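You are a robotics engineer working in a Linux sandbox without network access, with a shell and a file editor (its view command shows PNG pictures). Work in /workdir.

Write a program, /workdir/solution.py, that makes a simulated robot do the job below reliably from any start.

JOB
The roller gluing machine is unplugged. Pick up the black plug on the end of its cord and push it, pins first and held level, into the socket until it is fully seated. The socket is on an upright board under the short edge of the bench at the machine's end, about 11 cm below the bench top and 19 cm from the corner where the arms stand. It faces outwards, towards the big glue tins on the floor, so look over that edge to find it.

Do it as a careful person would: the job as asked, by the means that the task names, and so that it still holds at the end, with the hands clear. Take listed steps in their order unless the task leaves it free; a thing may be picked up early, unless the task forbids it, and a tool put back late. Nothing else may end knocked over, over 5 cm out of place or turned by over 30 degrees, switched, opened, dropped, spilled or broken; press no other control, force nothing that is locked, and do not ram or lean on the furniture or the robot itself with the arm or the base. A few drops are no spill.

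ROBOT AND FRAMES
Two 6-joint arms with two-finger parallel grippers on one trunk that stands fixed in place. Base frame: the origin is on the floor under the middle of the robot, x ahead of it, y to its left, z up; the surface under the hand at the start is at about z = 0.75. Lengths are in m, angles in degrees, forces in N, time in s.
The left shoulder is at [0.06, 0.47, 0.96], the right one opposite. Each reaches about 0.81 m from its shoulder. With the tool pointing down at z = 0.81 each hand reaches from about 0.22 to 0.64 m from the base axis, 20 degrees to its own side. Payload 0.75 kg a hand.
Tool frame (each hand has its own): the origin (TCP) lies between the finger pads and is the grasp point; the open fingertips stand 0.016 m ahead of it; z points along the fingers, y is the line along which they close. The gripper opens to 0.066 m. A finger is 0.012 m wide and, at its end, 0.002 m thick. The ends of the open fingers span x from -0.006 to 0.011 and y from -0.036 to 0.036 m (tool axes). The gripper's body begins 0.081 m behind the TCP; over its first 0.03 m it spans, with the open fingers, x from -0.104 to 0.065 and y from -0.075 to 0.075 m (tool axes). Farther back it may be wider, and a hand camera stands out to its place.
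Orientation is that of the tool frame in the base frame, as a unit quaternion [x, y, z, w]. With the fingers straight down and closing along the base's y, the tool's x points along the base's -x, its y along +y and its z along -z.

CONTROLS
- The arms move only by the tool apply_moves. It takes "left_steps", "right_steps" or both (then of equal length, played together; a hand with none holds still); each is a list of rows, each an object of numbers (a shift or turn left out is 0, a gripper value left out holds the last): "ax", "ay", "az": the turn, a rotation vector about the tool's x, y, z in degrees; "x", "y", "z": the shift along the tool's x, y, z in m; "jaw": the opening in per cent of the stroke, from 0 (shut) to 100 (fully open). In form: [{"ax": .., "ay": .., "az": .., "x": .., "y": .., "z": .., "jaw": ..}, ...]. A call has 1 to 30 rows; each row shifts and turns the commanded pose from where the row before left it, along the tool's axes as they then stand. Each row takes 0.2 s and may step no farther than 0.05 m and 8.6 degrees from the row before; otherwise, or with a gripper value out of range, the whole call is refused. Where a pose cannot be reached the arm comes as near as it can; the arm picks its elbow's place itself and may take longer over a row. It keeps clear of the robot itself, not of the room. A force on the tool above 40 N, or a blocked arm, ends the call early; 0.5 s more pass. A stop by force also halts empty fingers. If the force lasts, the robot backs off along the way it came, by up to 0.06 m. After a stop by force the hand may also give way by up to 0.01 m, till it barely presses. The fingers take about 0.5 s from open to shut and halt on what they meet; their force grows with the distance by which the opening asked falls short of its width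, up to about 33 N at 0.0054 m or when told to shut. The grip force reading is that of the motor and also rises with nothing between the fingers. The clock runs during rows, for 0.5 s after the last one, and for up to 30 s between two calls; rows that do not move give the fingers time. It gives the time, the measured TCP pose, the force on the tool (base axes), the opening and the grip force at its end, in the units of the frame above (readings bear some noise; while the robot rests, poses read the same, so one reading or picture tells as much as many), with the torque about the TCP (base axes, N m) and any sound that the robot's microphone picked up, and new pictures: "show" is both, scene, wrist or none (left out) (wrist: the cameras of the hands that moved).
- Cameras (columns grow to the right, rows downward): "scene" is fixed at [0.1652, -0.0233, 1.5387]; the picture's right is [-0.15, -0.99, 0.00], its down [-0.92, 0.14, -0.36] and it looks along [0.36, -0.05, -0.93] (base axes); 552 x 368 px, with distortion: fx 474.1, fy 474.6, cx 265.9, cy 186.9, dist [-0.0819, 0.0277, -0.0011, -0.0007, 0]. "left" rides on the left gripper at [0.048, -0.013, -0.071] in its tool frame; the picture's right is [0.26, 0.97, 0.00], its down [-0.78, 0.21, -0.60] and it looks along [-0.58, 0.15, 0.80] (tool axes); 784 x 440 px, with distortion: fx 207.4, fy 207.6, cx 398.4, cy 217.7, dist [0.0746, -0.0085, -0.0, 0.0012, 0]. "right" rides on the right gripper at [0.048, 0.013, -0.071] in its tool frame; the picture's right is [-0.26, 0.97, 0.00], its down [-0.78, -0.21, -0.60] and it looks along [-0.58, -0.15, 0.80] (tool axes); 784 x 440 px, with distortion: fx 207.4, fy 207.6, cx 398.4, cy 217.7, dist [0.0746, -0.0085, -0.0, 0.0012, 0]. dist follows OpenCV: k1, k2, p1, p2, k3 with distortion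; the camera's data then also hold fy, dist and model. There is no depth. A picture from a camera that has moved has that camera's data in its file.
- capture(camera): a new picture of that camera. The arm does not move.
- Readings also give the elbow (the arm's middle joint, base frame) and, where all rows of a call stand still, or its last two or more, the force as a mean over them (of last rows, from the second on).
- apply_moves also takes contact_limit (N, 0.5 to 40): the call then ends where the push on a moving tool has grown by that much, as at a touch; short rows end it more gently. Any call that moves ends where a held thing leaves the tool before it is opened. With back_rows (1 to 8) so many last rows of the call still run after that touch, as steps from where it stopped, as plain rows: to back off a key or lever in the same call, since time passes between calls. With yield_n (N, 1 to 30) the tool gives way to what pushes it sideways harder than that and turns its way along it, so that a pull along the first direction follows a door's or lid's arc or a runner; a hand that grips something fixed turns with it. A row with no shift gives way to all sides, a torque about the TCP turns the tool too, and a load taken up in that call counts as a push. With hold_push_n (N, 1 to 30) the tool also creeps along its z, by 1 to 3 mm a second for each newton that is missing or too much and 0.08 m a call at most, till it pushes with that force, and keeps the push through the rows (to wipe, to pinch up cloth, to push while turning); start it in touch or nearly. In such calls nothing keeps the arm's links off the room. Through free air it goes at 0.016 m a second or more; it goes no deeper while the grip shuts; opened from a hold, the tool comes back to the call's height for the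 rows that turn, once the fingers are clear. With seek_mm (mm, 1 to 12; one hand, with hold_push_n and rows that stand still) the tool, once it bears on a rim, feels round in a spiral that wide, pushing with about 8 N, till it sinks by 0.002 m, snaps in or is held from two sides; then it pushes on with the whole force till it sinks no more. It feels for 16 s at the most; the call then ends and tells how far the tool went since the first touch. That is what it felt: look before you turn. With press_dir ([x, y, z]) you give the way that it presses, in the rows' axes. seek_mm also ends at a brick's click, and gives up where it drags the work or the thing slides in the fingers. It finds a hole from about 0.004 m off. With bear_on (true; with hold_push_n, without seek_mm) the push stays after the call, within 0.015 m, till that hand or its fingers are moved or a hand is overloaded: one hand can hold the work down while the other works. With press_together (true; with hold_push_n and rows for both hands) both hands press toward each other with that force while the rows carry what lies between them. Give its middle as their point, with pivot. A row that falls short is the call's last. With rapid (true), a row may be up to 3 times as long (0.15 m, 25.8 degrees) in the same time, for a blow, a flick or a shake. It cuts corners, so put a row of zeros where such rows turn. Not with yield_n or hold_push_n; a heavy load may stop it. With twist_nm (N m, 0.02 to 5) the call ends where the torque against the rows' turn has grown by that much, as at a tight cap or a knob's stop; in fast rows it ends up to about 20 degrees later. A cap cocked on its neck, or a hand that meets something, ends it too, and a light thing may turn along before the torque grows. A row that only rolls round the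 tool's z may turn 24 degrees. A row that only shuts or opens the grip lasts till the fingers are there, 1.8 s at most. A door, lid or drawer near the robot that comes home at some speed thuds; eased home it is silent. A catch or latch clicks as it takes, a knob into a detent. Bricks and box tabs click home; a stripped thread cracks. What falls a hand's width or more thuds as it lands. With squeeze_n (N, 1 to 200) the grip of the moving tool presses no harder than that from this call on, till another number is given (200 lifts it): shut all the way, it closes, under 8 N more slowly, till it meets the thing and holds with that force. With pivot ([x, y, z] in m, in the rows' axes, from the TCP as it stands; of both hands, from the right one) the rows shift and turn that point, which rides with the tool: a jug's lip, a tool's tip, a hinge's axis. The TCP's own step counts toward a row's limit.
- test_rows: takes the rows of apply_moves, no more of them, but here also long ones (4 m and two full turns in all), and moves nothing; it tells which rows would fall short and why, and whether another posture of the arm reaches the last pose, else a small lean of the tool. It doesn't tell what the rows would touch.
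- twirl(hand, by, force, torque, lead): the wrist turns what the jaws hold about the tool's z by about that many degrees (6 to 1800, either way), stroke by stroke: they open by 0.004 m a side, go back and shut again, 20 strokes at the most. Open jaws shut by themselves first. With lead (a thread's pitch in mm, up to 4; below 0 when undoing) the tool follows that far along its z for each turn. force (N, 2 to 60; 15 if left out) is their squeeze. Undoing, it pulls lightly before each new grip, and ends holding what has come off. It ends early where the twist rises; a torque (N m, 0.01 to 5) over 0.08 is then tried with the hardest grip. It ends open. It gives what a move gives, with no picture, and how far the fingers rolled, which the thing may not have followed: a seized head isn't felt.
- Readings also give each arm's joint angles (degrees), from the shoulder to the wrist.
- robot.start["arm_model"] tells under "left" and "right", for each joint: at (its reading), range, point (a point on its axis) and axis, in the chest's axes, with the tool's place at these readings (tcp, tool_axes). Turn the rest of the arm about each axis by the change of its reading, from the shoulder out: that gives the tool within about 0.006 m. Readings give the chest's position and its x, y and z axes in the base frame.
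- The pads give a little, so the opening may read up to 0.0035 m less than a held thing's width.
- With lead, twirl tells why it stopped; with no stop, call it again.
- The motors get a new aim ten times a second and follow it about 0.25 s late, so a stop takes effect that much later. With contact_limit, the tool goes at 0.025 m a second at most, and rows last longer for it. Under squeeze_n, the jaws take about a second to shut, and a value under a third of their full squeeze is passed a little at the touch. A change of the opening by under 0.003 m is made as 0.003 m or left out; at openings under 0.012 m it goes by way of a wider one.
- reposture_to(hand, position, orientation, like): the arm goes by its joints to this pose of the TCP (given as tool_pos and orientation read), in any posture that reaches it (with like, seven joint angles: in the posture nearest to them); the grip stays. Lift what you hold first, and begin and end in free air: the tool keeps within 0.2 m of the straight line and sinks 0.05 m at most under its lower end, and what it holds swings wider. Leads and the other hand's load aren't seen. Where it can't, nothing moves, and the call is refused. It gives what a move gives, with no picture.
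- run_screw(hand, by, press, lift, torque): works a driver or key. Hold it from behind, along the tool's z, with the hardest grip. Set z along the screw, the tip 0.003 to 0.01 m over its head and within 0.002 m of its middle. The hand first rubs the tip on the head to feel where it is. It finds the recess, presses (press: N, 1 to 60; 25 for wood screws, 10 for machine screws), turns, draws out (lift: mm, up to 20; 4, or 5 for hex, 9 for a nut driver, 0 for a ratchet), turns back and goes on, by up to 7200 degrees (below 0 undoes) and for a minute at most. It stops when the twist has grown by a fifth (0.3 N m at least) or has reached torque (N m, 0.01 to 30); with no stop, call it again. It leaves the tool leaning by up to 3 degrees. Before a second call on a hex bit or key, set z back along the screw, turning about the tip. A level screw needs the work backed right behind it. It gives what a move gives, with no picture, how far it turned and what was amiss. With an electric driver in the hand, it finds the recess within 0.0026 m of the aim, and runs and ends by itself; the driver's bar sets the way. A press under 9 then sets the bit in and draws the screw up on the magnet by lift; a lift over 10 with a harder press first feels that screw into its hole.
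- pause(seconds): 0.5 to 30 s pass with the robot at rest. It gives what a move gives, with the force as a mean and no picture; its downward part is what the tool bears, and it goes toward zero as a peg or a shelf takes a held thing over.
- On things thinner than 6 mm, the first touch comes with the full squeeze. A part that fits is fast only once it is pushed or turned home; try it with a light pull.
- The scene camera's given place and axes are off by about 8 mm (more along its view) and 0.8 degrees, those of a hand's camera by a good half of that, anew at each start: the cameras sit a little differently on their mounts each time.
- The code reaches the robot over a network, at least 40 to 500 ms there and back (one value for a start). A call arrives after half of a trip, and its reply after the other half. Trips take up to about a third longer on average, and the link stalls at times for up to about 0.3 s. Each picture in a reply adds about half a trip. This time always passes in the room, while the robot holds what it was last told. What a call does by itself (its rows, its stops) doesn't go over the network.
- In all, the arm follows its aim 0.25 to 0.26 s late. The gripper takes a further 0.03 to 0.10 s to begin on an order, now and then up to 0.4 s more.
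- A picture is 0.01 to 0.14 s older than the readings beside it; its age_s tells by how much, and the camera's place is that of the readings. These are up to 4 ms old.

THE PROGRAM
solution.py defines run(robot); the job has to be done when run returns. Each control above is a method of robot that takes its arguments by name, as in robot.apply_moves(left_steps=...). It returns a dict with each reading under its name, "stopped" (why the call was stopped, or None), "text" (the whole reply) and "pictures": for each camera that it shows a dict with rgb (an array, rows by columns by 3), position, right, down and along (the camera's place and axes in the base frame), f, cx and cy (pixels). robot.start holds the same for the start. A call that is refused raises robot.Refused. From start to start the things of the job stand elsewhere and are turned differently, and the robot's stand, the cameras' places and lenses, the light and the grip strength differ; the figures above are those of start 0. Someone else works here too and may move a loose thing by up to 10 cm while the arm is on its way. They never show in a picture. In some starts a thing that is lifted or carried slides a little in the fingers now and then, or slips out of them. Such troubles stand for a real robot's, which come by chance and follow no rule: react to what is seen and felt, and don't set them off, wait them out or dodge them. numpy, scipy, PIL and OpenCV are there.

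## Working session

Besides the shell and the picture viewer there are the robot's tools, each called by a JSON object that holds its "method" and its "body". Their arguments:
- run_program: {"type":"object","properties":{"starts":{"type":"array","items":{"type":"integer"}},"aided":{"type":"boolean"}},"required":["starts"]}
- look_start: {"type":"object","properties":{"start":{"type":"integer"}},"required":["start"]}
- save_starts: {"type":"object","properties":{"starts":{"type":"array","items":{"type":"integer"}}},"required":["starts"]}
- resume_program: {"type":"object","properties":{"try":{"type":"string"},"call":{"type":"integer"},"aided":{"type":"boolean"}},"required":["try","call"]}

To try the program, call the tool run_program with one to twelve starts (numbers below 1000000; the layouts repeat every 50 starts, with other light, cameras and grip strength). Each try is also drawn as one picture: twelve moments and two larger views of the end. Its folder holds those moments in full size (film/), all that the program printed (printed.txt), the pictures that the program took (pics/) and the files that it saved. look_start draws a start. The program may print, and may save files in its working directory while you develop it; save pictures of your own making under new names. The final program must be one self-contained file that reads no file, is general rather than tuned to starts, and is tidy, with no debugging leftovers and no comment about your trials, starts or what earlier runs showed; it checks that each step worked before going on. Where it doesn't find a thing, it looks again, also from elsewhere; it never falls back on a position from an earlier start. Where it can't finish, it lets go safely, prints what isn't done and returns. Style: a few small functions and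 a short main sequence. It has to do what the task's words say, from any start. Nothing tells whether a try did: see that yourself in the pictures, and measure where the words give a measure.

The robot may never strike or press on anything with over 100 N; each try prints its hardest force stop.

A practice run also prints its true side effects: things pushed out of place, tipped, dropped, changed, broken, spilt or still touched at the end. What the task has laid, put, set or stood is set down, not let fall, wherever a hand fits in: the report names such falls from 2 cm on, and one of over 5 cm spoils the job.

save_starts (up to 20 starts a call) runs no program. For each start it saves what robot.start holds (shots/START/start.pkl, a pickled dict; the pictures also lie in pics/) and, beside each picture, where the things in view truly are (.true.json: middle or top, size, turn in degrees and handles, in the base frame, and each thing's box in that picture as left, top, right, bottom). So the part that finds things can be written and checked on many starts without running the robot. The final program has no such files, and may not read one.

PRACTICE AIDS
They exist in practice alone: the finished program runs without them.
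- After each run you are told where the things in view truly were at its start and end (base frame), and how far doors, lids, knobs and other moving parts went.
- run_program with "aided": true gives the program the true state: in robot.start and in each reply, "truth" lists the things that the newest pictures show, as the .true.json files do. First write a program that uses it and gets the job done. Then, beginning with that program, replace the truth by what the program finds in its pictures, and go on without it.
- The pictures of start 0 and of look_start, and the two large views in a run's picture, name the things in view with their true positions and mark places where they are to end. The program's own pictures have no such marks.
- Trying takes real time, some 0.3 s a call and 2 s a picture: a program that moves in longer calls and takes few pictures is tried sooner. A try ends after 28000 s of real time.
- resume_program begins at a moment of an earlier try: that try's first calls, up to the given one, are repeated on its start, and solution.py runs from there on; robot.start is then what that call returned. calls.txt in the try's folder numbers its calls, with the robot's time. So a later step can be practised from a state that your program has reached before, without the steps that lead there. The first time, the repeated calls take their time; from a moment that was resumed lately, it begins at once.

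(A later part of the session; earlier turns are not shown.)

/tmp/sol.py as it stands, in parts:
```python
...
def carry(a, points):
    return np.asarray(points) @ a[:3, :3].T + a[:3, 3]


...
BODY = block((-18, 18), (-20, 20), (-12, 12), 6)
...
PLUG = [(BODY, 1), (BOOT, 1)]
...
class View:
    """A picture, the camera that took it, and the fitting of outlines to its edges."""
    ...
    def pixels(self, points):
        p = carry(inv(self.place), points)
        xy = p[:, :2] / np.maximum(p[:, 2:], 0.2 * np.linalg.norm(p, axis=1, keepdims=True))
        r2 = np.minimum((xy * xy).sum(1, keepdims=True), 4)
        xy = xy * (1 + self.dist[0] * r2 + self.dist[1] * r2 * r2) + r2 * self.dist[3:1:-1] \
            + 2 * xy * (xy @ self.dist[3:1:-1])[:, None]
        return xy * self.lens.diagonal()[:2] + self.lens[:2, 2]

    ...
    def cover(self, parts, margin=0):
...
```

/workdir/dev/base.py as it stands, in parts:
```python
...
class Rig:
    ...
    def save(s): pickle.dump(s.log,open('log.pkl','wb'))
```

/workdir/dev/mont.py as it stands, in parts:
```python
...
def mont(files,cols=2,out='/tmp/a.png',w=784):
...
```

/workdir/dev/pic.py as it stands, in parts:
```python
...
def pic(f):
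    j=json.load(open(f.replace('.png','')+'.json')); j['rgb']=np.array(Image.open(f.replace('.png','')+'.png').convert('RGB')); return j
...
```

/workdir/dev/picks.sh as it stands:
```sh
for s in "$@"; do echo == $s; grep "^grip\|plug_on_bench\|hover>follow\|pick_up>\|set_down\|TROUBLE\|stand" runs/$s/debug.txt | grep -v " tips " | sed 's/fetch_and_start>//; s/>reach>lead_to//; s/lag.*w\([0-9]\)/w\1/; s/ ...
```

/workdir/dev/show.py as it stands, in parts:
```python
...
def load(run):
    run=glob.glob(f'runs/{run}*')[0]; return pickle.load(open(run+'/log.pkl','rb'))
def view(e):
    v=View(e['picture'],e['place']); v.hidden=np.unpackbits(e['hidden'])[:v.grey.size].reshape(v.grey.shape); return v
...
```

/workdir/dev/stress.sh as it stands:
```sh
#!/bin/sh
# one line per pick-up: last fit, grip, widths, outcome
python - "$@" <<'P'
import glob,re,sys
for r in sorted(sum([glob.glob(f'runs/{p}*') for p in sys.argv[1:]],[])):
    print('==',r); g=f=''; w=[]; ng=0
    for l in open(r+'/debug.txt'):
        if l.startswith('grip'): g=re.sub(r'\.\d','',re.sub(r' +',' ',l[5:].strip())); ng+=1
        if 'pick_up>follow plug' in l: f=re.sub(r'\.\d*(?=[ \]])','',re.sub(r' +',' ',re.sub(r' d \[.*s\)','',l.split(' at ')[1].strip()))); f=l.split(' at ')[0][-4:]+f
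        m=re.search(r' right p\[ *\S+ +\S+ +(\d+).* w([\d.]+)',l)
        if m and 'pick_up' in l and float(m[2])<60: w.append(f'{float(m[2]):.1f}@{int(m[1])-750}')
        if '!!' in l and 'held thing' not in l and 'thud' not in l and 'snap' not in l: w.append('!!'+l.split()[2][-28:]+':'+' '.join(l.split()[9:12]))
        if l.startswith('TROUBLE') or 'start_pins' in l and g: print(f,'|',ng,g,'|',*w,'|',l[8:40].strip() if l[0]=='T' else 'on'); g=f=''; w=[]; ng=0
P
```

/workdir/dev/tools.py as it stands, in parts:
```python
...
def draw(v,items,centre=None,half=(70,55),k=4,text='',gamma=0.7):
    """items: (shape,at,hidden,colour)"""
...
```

```bash
cd /workdir && sh dev/stress.sh 047; sh dev/picks.sh 047_start3 | grep -v "^ c" | cut -c1-170 | head -60; sh dev/picks.sh 047_start8 | grep -v "^ c" | cut -c1-170 | head -80
```

```text
== runs/047_start3
0.73[450 -59 772] [-54 -47 -1] T[443 -60 766] y-55 t45 | 1 lean -45 side -0 flip -1 [46 60 47 -0 74 9] [ 64 44 86 -66 65 124] False | 35.1@24 35.1@54 35.1@75 35.1@77 35.1@77 | the plug had to be stood up firs
0.73[438 -89 772] [-76 -45 -2] T[430 -87 766] y-77 t45 | 1 lean -30 side -0 flip -1 [43. 67. 35. 5 93. 29] [ 38 28 107 73 21 -97] False | 35.1@24 35.1@53 37.3@75 37.2@77 37.2@81 | the plug had to be stood up firs
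0.81[429 -82 778] [-38 14 -1] T[429 -77 771] y-41 t16 | 1 lean 10 side -0 flip -1 [47 59 46 -2 84 -2] [ 50 35 82 -2 62 111] False | 35.0@36 35.0@71 35.0@77 35.0@78 35.0@79 | the plug had to be stood up firs
0.74[395 -82 772] [-66 -46 -2] T[387 -81 766] y-67 t45 | 1 lean -30 side -0 flip -1 [47 60 47 3 88 21] [ 32 37 90 54. 52 -107] False | 35.0@23 35.0@54 35.0@76 36.0@78 37.4@78 | the plug had to be stood up firs
0.80[427 -89 780 ] [-22 17 -2] T[425 -83 771] y-26 t17 | 1 lean 20 side -0 flip -1 [ 45 48 67 1 63 -23] [40 40 73 1 73 9] False | 35.1@36 0.0@79 | the plug left the right hand
0.81[421 -89 779] [-29 17 -1] T[421 -83 771] y-32 t17 | 1 lean 20 side -0 flip -1 [ 46 46 72 0 59. -15. ] [41 33 87 7 63 57] False | 35.0@36 35.0@69 35.0@75 35.0@78 35.0@78 | the plug had to be stood up firs
0.81[416 -82 779] [-37 14 -1] T[416 -77 771] y-40 t16 | 1 lean 10 side -0 flip -1 [48 57 51 -2 81 -2] [ 41 34 85. 1 59. -29] False | 35.0@38 35.0@73 35.0@77 35.1@78 35.1@79 | the plug had to be stood up firs
== runs/047_start8
0.74[405 -42 767] [-56 -45 -10] T[396 -41 766] y-54 t45 | 1 lean -45 side 12 flip -1 [50 55 56 1 68 17] [ 65 39 96 -75 57 142] False | 37.6@19 37.6@54 37.6@78 37.6@77 38.0@78 | the plug had to be stood up firs
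0.70[ 412 -105 764] [-94 -40 -9] T[408 -98 766] y-96 t45 | 1 lean -30 side 12 flip 1 [ 42 49 69 9 66 -133] [ 34 31 105. 70 34 88] False | 36.6@19 36.6@54 36.6@71 37.0@75 36.0@76 | the plug had to be stood up firs
 | 1 lean 20 side -0 flip 1 [ 69 45 74 -26 49 78] [ 47 33. 87 9. 57 -77] False | | the plug is not where it was
 | 1 lean 30 side -0 flip 1 [ 72 45 78 -41 47. 93] [ 52 49 58 -14 83 130] False | | the plug is not where it was
 | 1 lean 30 side 70 flip 1 [ 71 47 72 -32 52 72] [ 22 64 51 52 107 139] False | | the plug is not where it was
 | 1 lean 30 side 25 flip 1 [59 39 89 19 27 24] [ 33 27 103. 38 50. -161] False | | the plug is not where it was
0.78[422 -68 759] [-26 2 -4] T[417 -64 771] y146 t180 | 1 lean -0 side -0 flip 1 [ 50 53 63 -7 65 171] [ 39 27 97 8 44 143] False | 35.3@16 35.3@47 35.3@74 35.3@77 35.3@77 | the plug had to be stood up firs
== 047_start3
c4 t8 #4 find_plug>plug_on_bench plug 0.73 at [465.9 -61.5 776.2] [-55.7 -43.6 0.8] T[443. -60. 766.] y-55.0 t45
c6 t15 #6 find_plug>plug_on_bench plug 0.38 at [438. -64.7 760.3] [-144.5 37.9 -3.2] T[443. -60. 766.] y-55.0 t45
c6 t15 #7 find_plug>plug_on_bench plug 0.34 at [ 544.2 -223.8 798.7] [139.9 18.9 -21.6] T[443. -60. 766.] y-55.0 t45
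c6 t15 #8 find_plug>plug_on_bench plug 0.66 at [447.2 -61.6 765.7] [-54.1 -46.8 -1.5] T[443. -60. 766.] y-55.0 t45
grip lean -45 side -0 flip -1 [46.7 60.1 47.3 -0.7 74.6 9.8] [ 64.7 44.2 86.9 -66.7 65.3 124.3] False
c9 t31 #10 pick_up>plug_on_bench plug 0.78 at [450.7 -61. 771.5] [125.2 46.9 2.1] T[443. -60. 766.] y-55.0 t45
c9 t31 #11 pick_up>plug_on_bench plug 0.75 at [450.7 -61. 771.8] [-54.9 -47.1 -2.7] T[443. -60. 766.] y-55.0 t45
c11 t38 #13 pick_up>follow plug 0.73 at [450.5 -59.7 772.1] [-54.1 -47.1 -1.8] T[443. -60. 766.] y-55.0 t45
TROUBLE the plug had to be stood up first
c30 t76 #14 find_plug>plug_on_bench plug 0.72 at [453.2 -91.9 775.3] [-75.9 50. -1.5] T[430. -87. 766.] y-77.0 t45
c32 t80 #16 find_plug>plug_on_bench plug 0.65 at [435.7 -90.1 765.1] [-79.4 -45.5 -4.2] T[430. -87. 766.] y-77.0 t45
c32 t80 #17 find_plug>plug_on_bench plug 0.65 at [352.9 18.3 791.1] [ 97.7 3.5 -64.7] T[430. -87. 766.] y-77.0 t45
c32 t80 #18 find_plug>plug_on_bench plug 0.36 at [ 559.7 -238.3 785. ] [-160.8 8.9 -71.5] T[430. -87. 766.] y-77.0 t45
c32 t80 #19 find_plug>plug_on_bench plug 0.29 at [421.6 -99. 776.4] [ 95.1 -50.1 -4.8] T[430. -87. 766.] y-77.0 t45
grip lean -30 side -0 flip -1 [43. 67. 35. 5.1 93. 29.3] [ 38.5 28.9 107.5 73.9 21.3 -97.4] False
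c35 t104 #21 pick_up>plug_on_bench plug 0.77 at [438.4 -90.7 772.1] [-76.6 -45.8 -2.4] T[430. -87. 766.] y-77.0 t45
c35 t104 #22 pick_up>plug_on_bench plug 0.77 at [438.4 -90.7 772.1] [-76.7 -45.8 -2.8] T[430. -87. 766.] y-77.0 t45
c37 t110 #24 pick_up>follow plug 0.73 at [438.3 -89.7 772.1] [-76.4 -45.9 -2.8] T[430. -87. 766.] y-77.0 t45
TROUBLE the plug had to be stood up first
c56 t144 #25 find_plug>plug_on_bench plug 0.74 at [445. -85.2 777.4] [-40.8 22. 1.5] T[429. -77. 771.] y-41.0 t16
c58 t149 #27 find_plug>plug_on_bench plug 0.74 at [425.4 -84.7 774.1] [-39.4 -0.8 -2.4] T[429. -77. 771.] y-41.0 t16
c58 t149 #28 find_plug>plug_on_bench plug 0.58 at [330.4 17.3 796.6] [102.6 7. -63.5] T[429. -77. 771.] y-41.0 t16
c58 t149 #29 find_plug>plug_on_bench plug 0.37 at [ 559.4 -237.8 785.9] [-161.3 10.5 -72.3] T[429. -77. 771.] y-41.0 t16
c58 t149 #30 find_plug>plug_on_bench plug 0.67 at [426.1 -84.1 772. ] [-37.7 26.3 -3.2] T[429. -77. 771.] y-41.0 t16
grip lean 10 side -0 flip -1 [47.7 59.6 46.6 -2.9 84.4 -2.2] [ 50.2 35.5 82.7 -2.1 62.5 111.1] False
c61 t167 #32 pick_up>plug_on_bench plug 0.85 at [430.2 -84. 780.5] [-38.7 14.8 -0.8] T[429. -77. 771.] y-41.0 t16
c61 t167 #33 pick_up>plug_on_bench plug 0.79 at [430. -84.5 780.4] [-40.6 1.6 -2.3] T[429. -77. 771.] y-41.0 t16
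c63 t174 #35 pick_up>follow plug 0.81 at [429.5 -82.1 778.7] [-38.4 14.1 -1.4] T[429. -77. 771.] y-41.0 t16
TROUBLE the plug had to be stood up first
c83 t206 #36 find_plug>plug_on_bench plug 0.75 at [409.9 -84.1 775.1] [-67.8 44.4 4.4] T[387. -81. 766.] y-67.0 t45
c85 t210 #38 find_plug>plug_on_bench plug 0.66 at [392.9 -83.9 766.8] [112.2 47. 4.3] T[387. -81. 766.] y-67.0 t45
c85 t210 #39 find_plug>plug_on_bench plug 0.61 at [304.9 19.5 796.6] [100.4 6.4 -60.5] T[387. -81. 766.] y-67.0 t45
c85 t210 #40 find_plug>plug_on_bench plug 0.36 at [ 566. -239.2 773.8] [159.6 16.2 -28.2] T[387. -81. 766.] y-67.0 t45
c85 t210 #41 find_plug>plug_on_bench plug 0.33 at [384. -86.2 763.8] [117.5 -48.4 -4.8] T[387. -81. 766.] y-67.0 t45
grip lean -30 side -0 flip -1 [47.4 60.7 47.8 3.8 88.5 21.8] [ 32.1 37.6 90.4 54. 52.2 -107.7] False
c88 t226 #43 pick_up>plug_on_bench plug 0.78 at [395.7 -83.9 772.4] [-67. -46.2 -3.1] T[387. -81. 766.] y-67.0 t45
c88 t226 #44 pick_up>plug_on_bench plug 0.78 at [395.7 -83.9 772.5] [-67.1 -46.3 -3.1] T[387. -81. 766.] y-67.0 t45
c90 t232 #46 pick_up>follow plug 0.74 at [395.7 -82.3 772.9] [-66.7 -46.4 -2.8] T[387. -81. 766.] y-67.0 t45
TROUBLE the plug had to be stood up first
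c107 t262 #47 find_plug>plug_on_bench plug 0.77 at [442. -91.7 777.5] [-24.8 21.9 2.5] T[425. -83. 771.] y-26.0 t17
c109 t266 #49 find_plug>plug_on_bench plug 0.69 at [424.6 -89.1 769.7] [-21.1 22.7 1.2] T[425. -83. 771.] y-26.0 t17
c109 t266 #50 find_plug>plug_on_bench plug 0.67 at [348.6 19.3 795. ] [ 96.9 2.9 -65.5] T[425. -83. 771.] y-26.0 t17
c109 t266 #51 find_plug>plug_on_bench plug 0.36 at [ 558.6 -236. 782.1] [157.5 23.9 -20.7] T[425. -83. 771.] y-26.0 t17
c109 t266 #52 find_plug>plug_on_bench plug 0.69 at [424.6 -89.1 769.7] [-21.6 20.9 1.5] T[425. -83. 771.] y-26.0 t17
grip lean 20 side -0 flip -1 [ 45.9 48.8 67.8 1.9 63.1 -23.9] [40.3 40.9 73.2 1.5 73.8 9.7] False
c112 t279 #54 pick_up>plug_on_bench plug 0.81 at [426.4 -90. 779.3] [-22.7 17.3 -0.8] T[425. -83. 771.] y-26.0 t17
c112 t279 #55 pick_up>plug_on_bench plug 0.82 at [426.4 -90. 779.3] [-22.7 17.3 -1. ] T[425. -83. 771.] y-26.0 t17
c114 t284 #57 pick_up>follow plug 0.80 at [427. -89.1 780. ] [-22.9 17.1 -2.1] T[425. -83. 771.] y-26.0 t17
 !! 121 pick_up>go>drive stopped in row 3 (right hand): the held thing left the tool; the commanded pose is now the measured one None []
TROUBLE the plug left the right hand
c130 t307 #58 find_plug>plug_on_bench plug 0.76 at [437. -92.1 777.6] [-31.9 22.6 -1.5] T[421. -83. 771.] y-32.0 t17
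c132 t312 #60 find_plug>plug_on_bench plug 0.68 at [419.9 -89.4 769.7] [-24.4 42.6 2.4] T[421. -83. 771.] y-32.0 t17
c132 t312 #61 find_plug>plug_on_bench plug 0.65 at [340.4 17.8 798.4] [ 97.1 3.1 -65.2] T[421. -83. 771.] y-32.0 t17
c132 t312 #62 find_plug>plug_on_bench plug 0.68 at [419.3 -90. 769.5] [-28.1 22.2 -0.6] T[421. -83. 771.] y-32.0 t17
grip lean 20 side -0 flip -1 [ 46.8 46.7 72.1 0.1 59. -15. ] [41.3 33.4 87.1 7.9 63.6 57.5] False
c135 t322 #64 pick_up>plug_on_bench plug 0.80 at [421.4 -90. 779.3] [-28.7 18.3 2.5] T[421. -83. 771.] y-32.0 t17
c135 t322 #65 pick_up>plug_on_bench plug 0.82 at [421.6 -90.1 779.2] [-29. 18.5 -1.8] T[421. -83. 771.] y-32.0 t17
c137 t327 #67 pick_up>follow plug 0.81 at [421.7 -89.1 779.7] [-29.1 17. -1.4] T[421. -83. 771.] y-32.0 t17
TROUBLE the plug had to be stood up first
== 047_start8
c4 t8 #4 find_plug>plug_on_bench plug 0.70 at [413.2 -42.1 776.2] [-57. -45.2 0.8] T[396. -41. 766.] y-54.0 t45
c6 t15 #6 find_plug>plug_on_bench plug 0.72 at [402.3 -42.1 766.2] [-43. -48.2 -1.5] T[396. -41. 766.] y-54.0 t45
c6 t15 #7 find_plug>plug_on_bench plug 0.40 at [ 612.9 -228.4 780.5] [119.8 24.4 -0.4] T[396. -41. 766.] y-54.0 t45
c6 t15 #8 find_plug>plug_on_bench plug 0.71 at [405.4 -41.8 763.2] [-56.9 -46. -10.4] T[396. -41. 766.] y-54.0 t45
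grip lean -45 side 12 flip -1 [50.4 55.6 56.8 1.5 68.3 17.8] [ 65.3 39.9 96.9 -75.9 57.7 142.3] False
c9 t29 #10 pick_up>plug_on_bench plug 0.80 at [408.3 -44.2 768.3] [124.3 45.5 10.1] T[396. -41. 766.] y-54.0 t45
c9 t29 #11 pick_up>plug_on_bench plug 0.76 at [408.4 -44.3 768. ] [-56.1 -44.8 -10.6] T[396. -41. 766.] y-54.0 t45
c11 t36 #13 pick_up>follow plug 0.74 at [405.5 -42.4 767.7] [-56. -45.7 -10.8] T[396. -41. 766.] y-54.0 t45
TROUBLE the plug had to be stood up first
c30 t73 #14 find_plug>plug_on_bench plug 0.71 at [ 425.3 -103.1 776. ] [-97.5 -43.9 0.7] T[408. -98. 766.] y-96.0 t45
c32 t78 #16 find_plug>plug_on_bench plug 0.78 at [ 413.6 -103.9 766. ] [-93.1 -42.1 -8.8] T[408. -98. 766.] y-96.0 t45
c32 t78 #17 find_plug>plug_on_bench plug 0.60 at [ 571.7 -108.3 803.7] [63. 19.9 27.9] T[408. -98. 766.] y-96.0 t45
c32 t78 #18 find_plug>plug_on_bench plug 0.65 at [310. 1.8 783.6] [101.1 0.9 -2.1] T[408. -98. 766.] y-96.0 t45
c32 t78 #19 find_plug>plug_on_bench plug 0.78 at [ 414.9 -102.7 763.8] [-97. -40.3 -9.7] T[408. -98. 766.] y-96.0 t45
grip lean -30 side 12 flip 1 [ 42.3 49.4 69.6 9.9 66.5 -133.9] [ 34.7 31.3 105. 70.9 34.2 88.5] False
c35 t100 #21 pick_up>plug_on_bench plug 0.79 at [ 418. -106.5 766. ] [-93. -44. -0.2] T[408. -98. 766.] y-96.0 t45
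c35 t100 #22 pick_up>plug_on_bench plug 0.78 at [ 417.8 -106.3 765.6] [-93.3 -42.8 -2.2] T[408. -98. 766.] y-96.0 t45
c37 t108 #24 pick_up>follow plug 0.70 at [ 412.9 -105.3 764.9] [-94.8 -40.7 -9.5] T[408. -98. 766.] y-96.0 t45
TROUBLE the plug had to be stood up first
c57 t145 #25 find_plug>plug_on_bench plug 0.67 at [424.5 -68.1 775.9] [-27.9 17.9 -45.5] T[417. -64. 771.] y146.0 t180
c59 t149 #27 find_plug>plug_on_bench plug 0.65 at [422.7 -69.1 748.3] [-20.8 19.8 -0.2] T[417. -64. 771.] y146.0 t180
c59 t149 #28 find_plug>plug_on_bench plug 0.66 at [326. 30. 787.6] [96.1 -3.5 -2.7] T[417. -64. 771.] y146.0 t180
c59 t149 #29 find_plug>plug_on_bench plug 0.38 at [ 609.2 -233.3 774.4] [158.6 27. -30.2] T[417. -64. 771.] y146.0 t180
c59 t149 #30 find_plug>plug_on_bench plug 0.60 at [423.3 -69. 747.4] [-20.9 21.9 -45.8] T[417. -64. 771.] y146.0 t180
grip lean 20 side -0 flip 1 [ 69.3 45.5 74.5 -26.1 49.6 78.8] [ 47.7 33. 87.7 9. 57.2 -77.1] False
c62 t168 #32 pick_up>plug_on_bench plug 0.29 at [338.1 36.2 794.6] [-168.2 -47.7 6.9] T[417. -64. 771.] y146.0 t180
c62 t168 #33 pick_up>plug_on_bench plug 0.36 at [333. 44.1 814.8] [95.6 -7.8 0.7] T[417. -64. 771.] y146.0 t180
TROUBLE the plug is not where it was
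c71 t188 #34 find_plug>plug_on_bench plug 0.66 at [424.8 -68. 775.8] [-36.7 -0.6 0. ] T[417. -64. 771.] y146.0 t180
c73 t192 #36 find_plug>plug_on_bench plug 0.63 at [422.7 -68.6 749.1] [-21.2 18.1 -1. ] T[417. -64. 771.] y146.0 t180
c73 t192 #37 find_plug>plug_on_bench plug 0.66 at [325.5 31.4 785.3] [96.4 -3.5 -2.6] T[417. -64. 771.] y146.0 t180
c73 t192 #38 find_plug>plug_on_bench plug 0.40 at [ 602.4 -229.4 779.5] [155.4 28.4 -25.1] T[417. -64. 771.] y146.0 t180
c73 t192 #39 find_plug>plug_on_bench plug 0.70 at [420.4 -70.1 753.1] [-27.4 -1.7 -5.8] T[417. -64. 771.] y146.0 t180
grip lean 30 side -0 flip 1 [ 72.6 45.5 78.8 -41.9 47. 93.7] [ 52.6 49.3 58.5 -14.2 83.6 130.6] False
c76 t208 #41 pick_up>plug_on_bench plug 0.32 at [337.6 43. 790.8] [100.9 43.7 6. ] T[417. -64. 771.] y146.0 t180
c76 t208 #42 pick_up>plug_on_bench plug 0.39 at [327.5 47.1 805.1] [95.3 -6.6 1.4] T[417. -64. 771.] y146.0 t180
TROUBLE the plug is not where it was
c85 t227 #43 find_plug>plug_on_bench plug 0.68 at [424.9 -67.8 775.9] [-37.6 -1.9 0.1] T[417. -64. 771.] y146.0 t180
c87 t231 #45 find_plug>plug_on_bench plug 0.64 at [422.1 -70.1 748.7] [-21. 20.4 -0.4] T[417. -64. 771.] y146.0 t180
c87 t231 #46 find_plug>plug_on_bench plug 0.67 at [334.1 36. 783.9] [105.1 2.8 -64.7] T[417. -64. 771.] y146.0 t180
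c87 t231 #47 find_plug>plug_on_bench plug 0.43 at [ 601.5 -230.8 778.6] [157.3 29.9 -27. ] T[417. -64. 771.] y146.0 t180
c87 t231 #48 find_plug>plug_on_bench plug 0.72 at [419.6 -71.8 753.6] [-28. -4.5 -7.1] T[417. -64. 771.] y146.0 t180
grip lean 30 side 70 flip 1 [ 71.3 47.6 72.2 -32.1 52.8 72.6] [ 22.6 64.6 51.3 52.2 107.7 139.8] False
c90 t247 #50 pick_up>plug_on_bench plug 0.39 at [337.8 40.6 785.1] [-174.6 7.9 -69.8] T[417. -64. 771.] y146.0 t180
c90 t247 #51 pick_up>plug_on_bench plug 0.35 at [318.1 51.3 808.1] [109.1 6.6 -79.9] T[417. -64. 771.] y146.0 t180
TROUBLE the plug is not where it was
c99 t264 #52 find_plug>plug_on_bench plug 0.67 at [424.9 -68. 775.7] [-37.3 -1.2 0.1] T[417. -64. 771.] y146.0 t180
c101 t269 #54 find_plug>plug_on_bench plug 0.62 at [422.3 -68.7 749. ] [-21.9 17. -0.6] T[417. -64. 771.] y146.0 t180
c101 t269 #55 find_plug>plug_on_bench plug 0.63 at [313.3 29.9 782.2] [119.3 14.5 -48.7] T[417. -64. 771.] y146.0 t180
c101 t269 #56 find_plug>plug_on_bench plug 0.42 at [ 601.8 -229.8 778.8] [160.5 27.7 -29.7] T[417. -64. 771.] y146.0 t180
c101 t269 #57 find_plug>plug_on_bench plug 0.69 at [419.9 -70.4 753.5] [-28. -3.3 -7.3] T[417. -64. 771.] y146.0 t180
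grip lean 30 side 25 flip 1 [59.9 39.1 89.4 19.5 27.6 24.3] [ 33.2 27.7 103. 38.8 50. -161.8] False
c104 t284 #59 pick_up>plug_on_bench plug 0.42 at [306.8 32.1 785.6] [101.1 0.8 67.7] T[417. -64. 771.] y146.0 t180
c104 t284 #60 pick_up>plug_on_bench plug 0.32 at [314.5 43.9 743.9] [104.5 11.5 -26.1] T[417. -64. 771.] y146.0 t180
TROUBLE the plug is not where it was
c113 t300 #61 find_plug>plug_on_bench plug 0.67 at [424.9 -67.8 775.9] [-37.3 -1.2 0.1] T[417. -64. 771.] y146.0 t180
c115 t305 #63 find_plug>plug_on_bench plug 0.64 at [423. -68.7 748. ] [-21.8 18.1 -0.2] T[417. -64. 771.] y146.0 t180
c115 t305 #64 find_plug>plug_on_bench plug 0.66 at [326.4 30.3 786.4] [96.4 -3.1 -2.5] T[417. -64. 771.] y146.0 t180
c115 t305 #65 find_plug>plug_on_bench plug 0.38 at [ 612.1 -233.4 772.7] [156.7 26.5 -29.6] T[417. -64. 771.] y146.0 t180
c115 t305 #66 find_plug>plug_on_bench plug 0.71 at [420.3 -70.6 752.9] [-27.5 -2.8 -6.5] T[417. -64. 771.] y146.0 t180
grip lean -0 side -0 flip 1 [ 50.7 53.2 63.3 -7.6 65.1 171.2] [ 39.3 27.8 97.8 8.8 44.3 143.5] False
c118 t322 #68 pick_up>plug_on_bench plug 0.57 at [427.4 -69.5 755.3] [-18.4 41.1 -10.1] T[417. -64. 771.] y146.0 t180
c118 t322 #69 pick_up>plug_on_bench plug 0.82 at [426. -69.7 761.2] [-27.2 2. -5.8] T[417. -64. 771.] y146.0 t180
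c120 t327 #71 pick_up>follow plug 0.78 at [422.1 -68.3 759.7] [-26.6 2.2 -4.4] T[417. -64. 771.] y146.0 t180
TROUBLE the plug had to be stood up first
c138 t354 #72 find_plug>plug_on_bench plug 0.73 at [ 429.9 -152.4 774.8] [-37.5 -1.1 0.1] T[ 423. -150. 771.] y146.0 t180
c138 t354 #73 find_plug>plug_on_bench plug 0.49 at [ 641.5 -104.5 775.3] [ 0.3 12.7 46.1] T[ 423. -150. 771.] y146.0 t180
c140 t358 #75 find_plug>plug_on_bench plug 0.62 at [ 420.4 -158. 754.3] [-20.4 26. 30.7] T[ 423. -150. 771.] y146.0 t180
c140 t358 #76 find_plug>plug_on_bench plug 0.62 at [324.9 -40.1 781.4] [ 98.1 -1. -65.2] T[ 423. -150. 771.] y146.0 t180
c140 t358 #77 find_plug>plug_on_bench plug 0.61 at [ 552.8 -129.5 803.5] [62.5 16.6 26.1] T[ 423. -150. 771.] y146.0 t180
c140 t358 #78 find_plug>plug_on_bench plug 0.70 at [ 420.8 -156.4 752.7] [-27.7 -4. -4.9] T[ 423. -150. 771.] y146.0 t180
```

```bash
cd /workdir && cat dev/show.py | head -50; cat dev/pic.py; python dev/cases.py 046 047; ls dev/cases | wc -l
```

```text
exec(open('dev/tools.py').read())
def load(run):
    run=glob.glob(f'runs/{run}*')[0]; return pickle.load(open(run+'/log.pkl','rb'))
def view(e):
    v=View(e['picture'],e['place']); v.hidden=np.unpackbits(e['hidden'])[:v.grey.size].reshape(v.grey.shape); return v
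def tile(e,label,W=390,r=None):
    v=view(e); far=np.linalg.norm(e['at'][:3,3]-v.place[:3,3]); r=r or {'plug':0.05,'socket':0.075,'tips':0.06}[e['name']]
    h=r/far*v.lens[0,0]; items=[(e['shape'],e['at'],(0,255,0))]
    if e['name']=='plug': items.append(([(p,1) for p in PINS]+[(BODY,None)],e['at'],(0,0,255)))
    return draw(v,items,half=(h,h*0.8),k=W/2/h,text=f"{label} {e['who'].split('>')[0]} {e['score']:.2f}")
if __name__=='__main__':
    I=[]
    for a in sys.argv[2:]:
        run,_,sel=a.partition(':'); L=load(run)
        idx=[i for i,e in enumerate(L) if (not sel and e['name']!='tips') or any(s and (s==str(i) or s==str(i-len(L)) or (not s.lstrip('-').isdigit() and s in e['who'] and e['name']!='tips')) for s in sel.split(','))]
        I+=[tile(L[i],f'{run[-3:]}#{i}',1950//int(sys.argv[1])) for i in idx]
    mont(I,int(sys.argv[1]),w=1950//int(sys.argv[1]))
exec(open('dev/tools.py').read())
def _p(*a): pass
exec(open('src/d_job.py').read())
from PIL import Image
def pic(f):
    j=json.load(open(f.replace('.png','')+'.json')); j['rgb']=np.array(Image.open(f.replace('.png','')+'.png').convert('RGB')); return j
def tile(v,at,label='',W=390,r=0.05):
    far=np.linalg.norm(at[:3,3]-v.place[:3,3]); h=r/far*v.lens[0,0]
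    return draw(v,[(PLUG,at,(0,255,0)),([(p,1) for p in PINS]+[(BODY,None)],at,(0,0,255))],half=(h,h*0.8),k=W/2/h,text=label)
118
```

```bash
cd /workdir && cat dev/tools.py; cat > dev/fp.py <<'E'
exec(open('dev/show.py').read().split("if __name__")[0])
from PIL import Image
I=[]
for a in sys.argv[1:]:
    run,i=a.split(':'); e=load(run)[int(i)]; v=view(e)
    im=np.uint8(v.rgb).copy()
    for p,_ in PLUG: cv2.polylines(im,[np.int32(cv2.convexHull(np.float32(v.pixels(carry(e['at'],p)))))],True,(0,255,0),1)
    I.append(cv2.resize(im,(980,550)))
if len(I)%2: I.append(I[0]*0)
Image.fromarray(np.vstack([np.hstack(I[k:k+2]) for k in range(0,len(I),2)])).save('/tmp/a.png')
E
python dev/fp.py 047_start8:28 047_start3:17 047_start3:50 047_start8:76
```

```text
import glob,json,pickle,sys
exec(open('src/a_geometry.py').read()); exec(open('src/b_vision.py').read())
sys.path.insert(0,'dev'); from mont import mont
np.set_printoptions(precision=4,suppress=True,linewidth=200)
def tool(r,h): return pose(Rotation.from_quat(r[h+'_orientation']).as_matrix(),r[h+'_tool_pos'])
def truth(r,name='roller gluing machine plug'):
    for t in r.get('truth') or []:
        if t['name']==name: return t
def draw(v,items,centre=None,half=(70,55),k=4,text='',gamma=0.7):
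    """items: (shape,at,hidden,colour)"""
    if centre is None: centre=v.pixels([items[0][1][:3,3]])[0]
    M=np.float32([[k,0,k*(half[0]-centre[0])],[0,k,k*(half[1]-centre[1])]])
    im=cv2.warpAffine(v.rgb[...,::-1],M,(int(2*half[0]*k),int(2*half[1]*k)),flags=cv2.INTER_CUBIC)
    im=np.ascontiguousarray((255*(np.clip(im,0,255)/255)**gamma).astype('u1'))
    for shape,at,col in items:
        P,n,s=v.outline(shape,at)
        if len(P):
            for u in v.pixels(carry(at,P))@M[:,:2].T+M[:,2]: cv2.circle(im,(int(round(u[0]*8)),int(round(u[1]*8))),6,col,-1,cv2.LINE_AA,3)
    cv2.putText(im,text,(4,14),0,0.45,(0,255,255),1); return im
def ypr(T):
    return np.round(Rotation.from_matrix(T[:3,:3]).as_euler('ZXY',degrees=True),1)
exec(open('src/c_arm.py').read())
```

View /tmp/a.png

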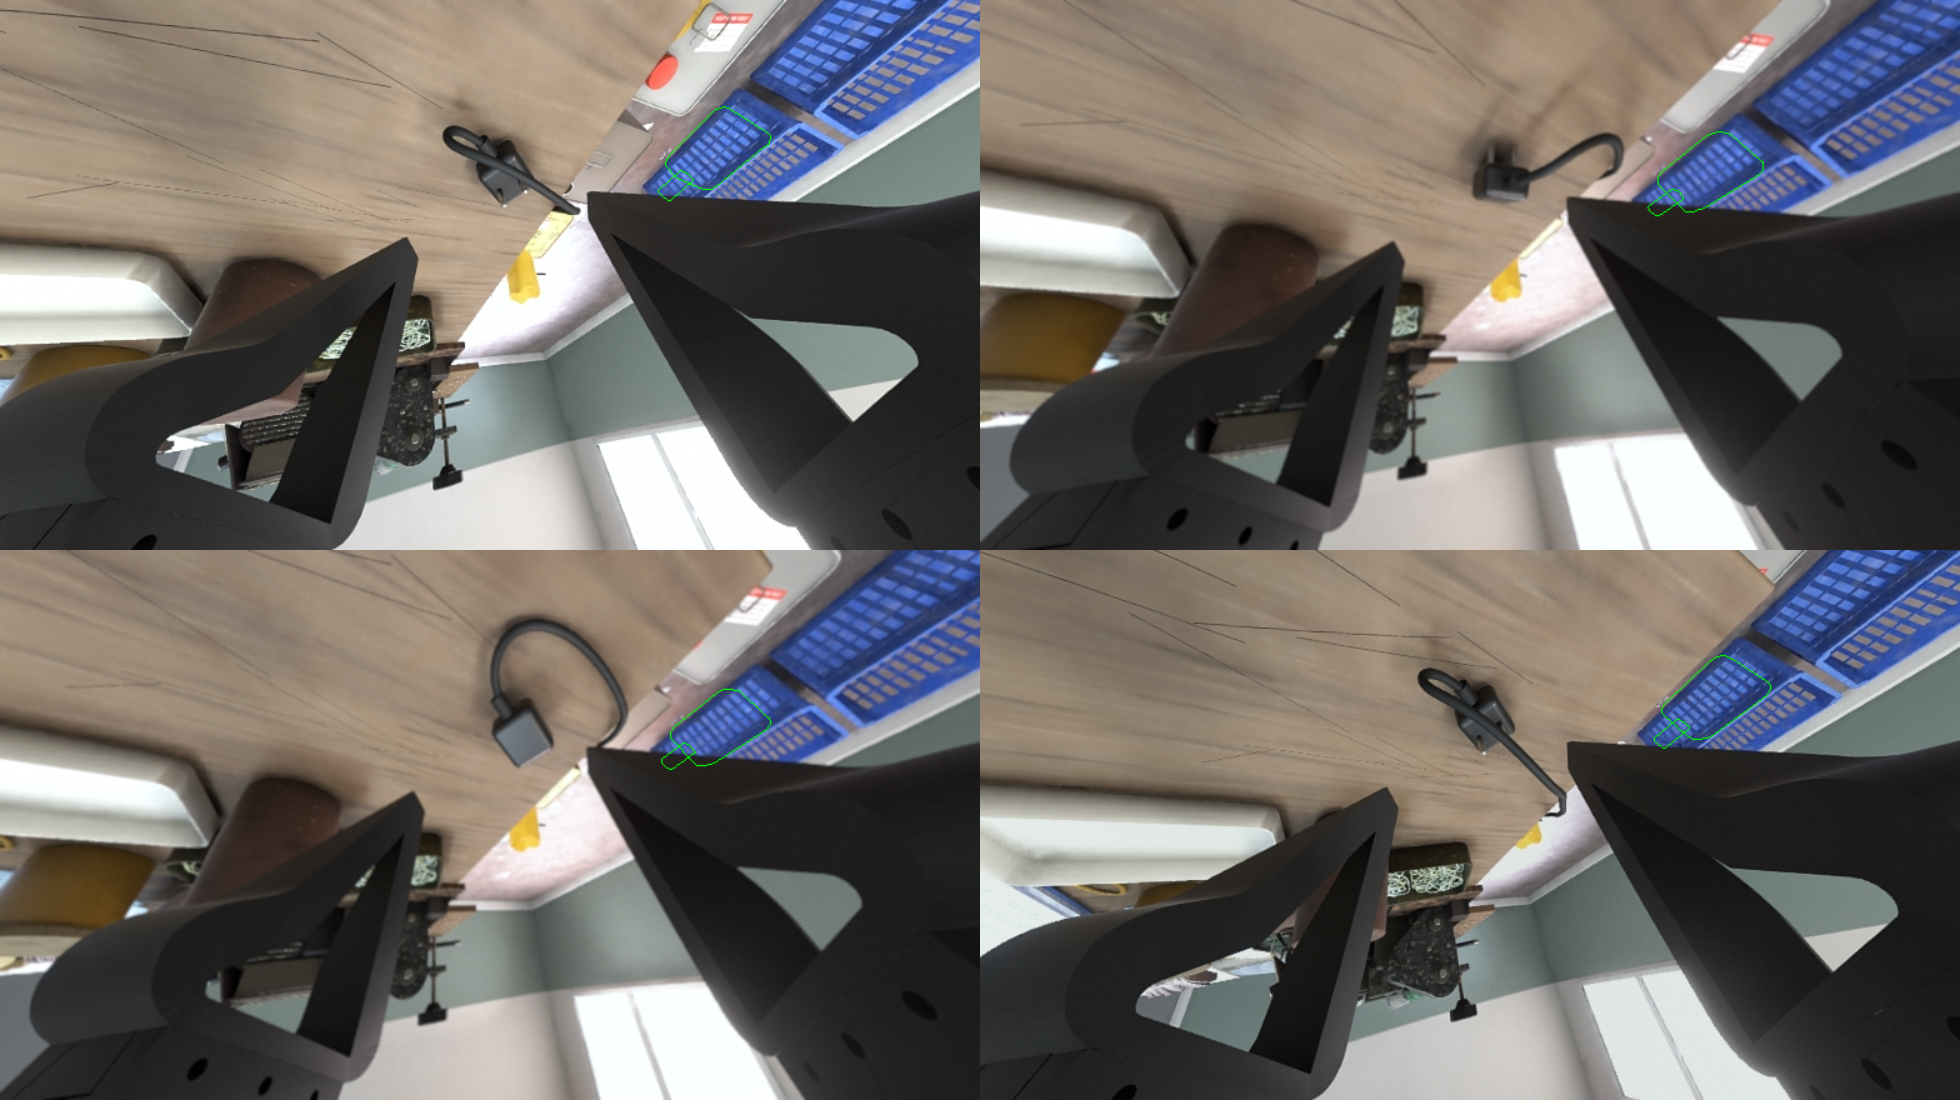

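```bash
cd /workdir && cat > dev/col.py <<'E'
exec(open('dev/pic.py').read())
def view(e):
    v=View(e['picture'],e['place']); return v
R={'scene':[], 'surveys':[]}
for f in sorted(glob.glob('dev/cases/*')):
    c=pickle.load(open(f,'rb'))
    for k in R:
        if not c[k]: continue
        e=c[k][0]; v=view(e); m=cv2.erode(v.cover([carry(e['at'],BODY)]),np.ones((3,3)))>0
        if m.sum()==0: continue
        l=np.median(np.log(v.rgb[m]+12),0); R[k].append((round(float(l[0]-l[2]),2),round(float(np.exp(l[1])-12)),c['name']))
for k in R:
    s=sorted(R[k]); print(k,s[:12],s[-4:])
E
python dev/col.py
```

```text
scene [(-0.13, 104, '042_start209_4'), (-0.12, 76, '042_start225_4'), (-0.1, 92, '041_start214_4'), (-0.09, 110, '041_start221_4'), (-0.08, 92, '037_start109_4'), (-0.08, 92, '039_start109_4'), (-0.08, 92, '041_start216_4'), (-0.07, 66, '038_start229_4'), (-0.07, 73, '041_start218_4'), (-0.07, 95, '040_start213_4'), (-0.07, 97, '040_start202_4'), (-0.07, 99, '044_start34_4')] [(0.33, 22, '046_start11_111'), (0.34, 21, '046_start11_67'), (0.35, 22, '046_start11_43'), (0.36, 21, '046_start11_17')]
surveys [(-0.86, 89, '047_start8_25'), (-0.84, 87, '046_start3_34'), (-0.83, 85, '047_start3_14'), (-0.82, 83, '046_start3_23'), (-0.11, 86, '047_start3_79'), (-0.1, 84, '038_start17_4'), (-0.1, 94, '042_start225_4'), (-0.09, 82, '040_start210_4'), (-0.09, 91, '044_start34_16'), (-0.09, 108, '047_start3_47'), (-0.08, 61, '041_start224_4'), (-0.08, 101, '047_start3_58')] [(0.21, 76, '044_start33_67'), (0.22, 68, '044_start33_32'), (0.41, 13, '044_start33_16'), (0.45, 17, '046_start20_56')]
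```

```bash
cd /workdir && ls shots | sort -n | tr '\n' ' '; cat > dev/yaws.py <<'E'
exec(open('dev/pic.py').read())
R=[]
for d in glob.glob('shots/*'):
    n=int(d.split('/')[1])
    if n>=50: continue
    f=glob.glob(d+'/pics/*scene.true.json')[0]; T=json.load(open(f)); T=T if isinstance(T,list) else T.get('things',T)
    t=[x for x in T if x['name']=='roller gluing machine plug']
    if t: R.append((t[0]['yaw'],t[0]['tilt'],n,t[0]['centre']))
for r in sorted(R): print(r)
E
python dev/yaws.py
```

```text
0 1 2 3 4 5 6 7 8 9 10 11 12 13 14 15 16 17 18 19 20 21 22 23 24 25 26 27 28 29 30 31 32 33 34 35 36 37 38 39 (-167.0, 5, 17, [0.393, -0.076, 0.771])
(-163.0, 1, 13, [0.396, -0.082, 0.771])
(-157.0, 7, 26, [0.494, -0.135, 0.771])
(-153.0, 45, 30, [0.395, -0.012, 0.766])
(-141.0, 4, 39, [0.328, -0.098, 0.771])
(-125.0, 1, 4, [0.511, -0.056, 0.771])
(-123.0, 4, 1, [0.493, -0.085, 0.771])
(-99.0, 4, 19, [0.42, -0.109, 0.771])
(-85.0, 6, 9, [0.523, -0.135, 0.771])
(-84.0, 30, 20, [0.31, -0.077, 0.769])
(-55.0, 45, 3, [0.443, -0.06, 0.766])
(-54.0, 45, 8, [0.396, -0.041, 0.766])
(-11.0, 1, 34, [0.436, -0.042, 0.771])
(-4.0, 21, 0, [0.467, -0.085, 0.77])
(8.0, 27, 15, [0.377, -0.032, 0.769])
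(13.0, 31, 35, [0.463, -0.051, 0.769])
(14.0, 27, 10, [0.326, -0.178, 0.769])
(26.0, 29, 28, [0.326, -0.056, 0.769])
(35.0, 26, 38, [0.495, -0.105, 0.77])
(46.0, 28, 23, [0.505, -0.136, 0.769])
(49.0, 1, 18, [0.445, 0.02, 0.771])
(57.0, 27, 22, [0.427, -0.121, 0.769])
(64.0, 27, 27, [0.378, -0.165, 0.77])
(68.0, 25, 11, [0.457, -0.192, 0.77])
(87.0, 4, 21, [0.469, -0.149, 0.771])
(89.0, 0, 2, [0.475, -0.037, 0.771])
(91.0, 0, 14, [0.483, -0.047, 0.771])
(95.0, 2, 24, [0.39, -0.097, 0.771])
(101.0, 0, 6, [0.482, -0.089, 0.771])
(102.0, 0, 25, [0.415, -0.074, 0.771])
(115.0, 9, 29, [0.557, -0.243, 0.771])
(116.0, 14, 12, [0.452, -0.167, 0.771])
(119.0, 1, 37, [0.582, -0.006, 0.771])
(151.0, 5, 7, [0.447, -0.17, 0.771])
(162.0, 0, 31, [0.419, -0.185, 0.771])
(162.0, 0, 36, [0.415, -0.125, 0.771])
(168.0, 0, 5, [0.492, -0.132, 0.771])
(170.0, 3, 16, [0.519, -0.174, 0.771])
(171.0, 1, 32, [0.5, -0.162, 0.771])
(175.0, 4, 33, [0.407, -0.079, 0.771])
```

```bash
cd /workdir && cat > dev/cords.py <<'E'
exec(open('dev/pic.py').read())
I=[]
for n in map(int,sys.argv[1:]):
    d=f'shots/{n}'; f=glob.glob(d+'/pics/*scene.true.json')[0]; T=json.load(open(f)); T=T if isinstance(T,list) else T.get('things',T)
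    t=[x for x in T if x['name']=='roller gluing machine plug'][0]
    v=View(pickle.load(open(d+'/start.pkl','rb'))['pictures']['scene'])
    I.append(draw(v,[],centre=v.pixels([t['centre']])[0],half=(80,80),k=2,text=f"{n} yaw {t['yaw']} tilt {t['tilt']}"))
mont(I,6,w=320)
E
python dev/cords.py 39 4 1 19 9 20 3 8 34 0 15 35 10 28 38 23 18 22; cat dev/mont.py
```

```text
import sys,cv2,numpy as np,glob
def mont(files,cols=2,out='/tmp/a.png',w=784):
    I=[]
    for f in files:
        i=cv2.imread(f) if isinstance(f,str) else f
        i=cv2.resize(i,(w,int(i.shape[0]*w/i.shape[1])),interpolation=cv2.INTER_CUBIC)
        if isinstance(f,str): cv2.putText(i,'/'.join(f.split('/')[-3::2]),(5,15),0,0.5,(0,255,255),1)
        I.append(i)
    h=max(i.shape[0] for i in I)
    I=[np.pad(i,((0,h-i.shape[0]),(0,0),(0,0))) for i in I]
    while len(I)%cols: I.append(np.zeros_like(I[0]))
    cv2.imwrite(out,np.vstack([np.hstack(I[k:k+cols]) for k in range(0,len(I),cols)]))
if __name__=='__main__':
    mont(sys.argv[3:],int(sys.argv[1]),w=int(sys.argv[2]))
```

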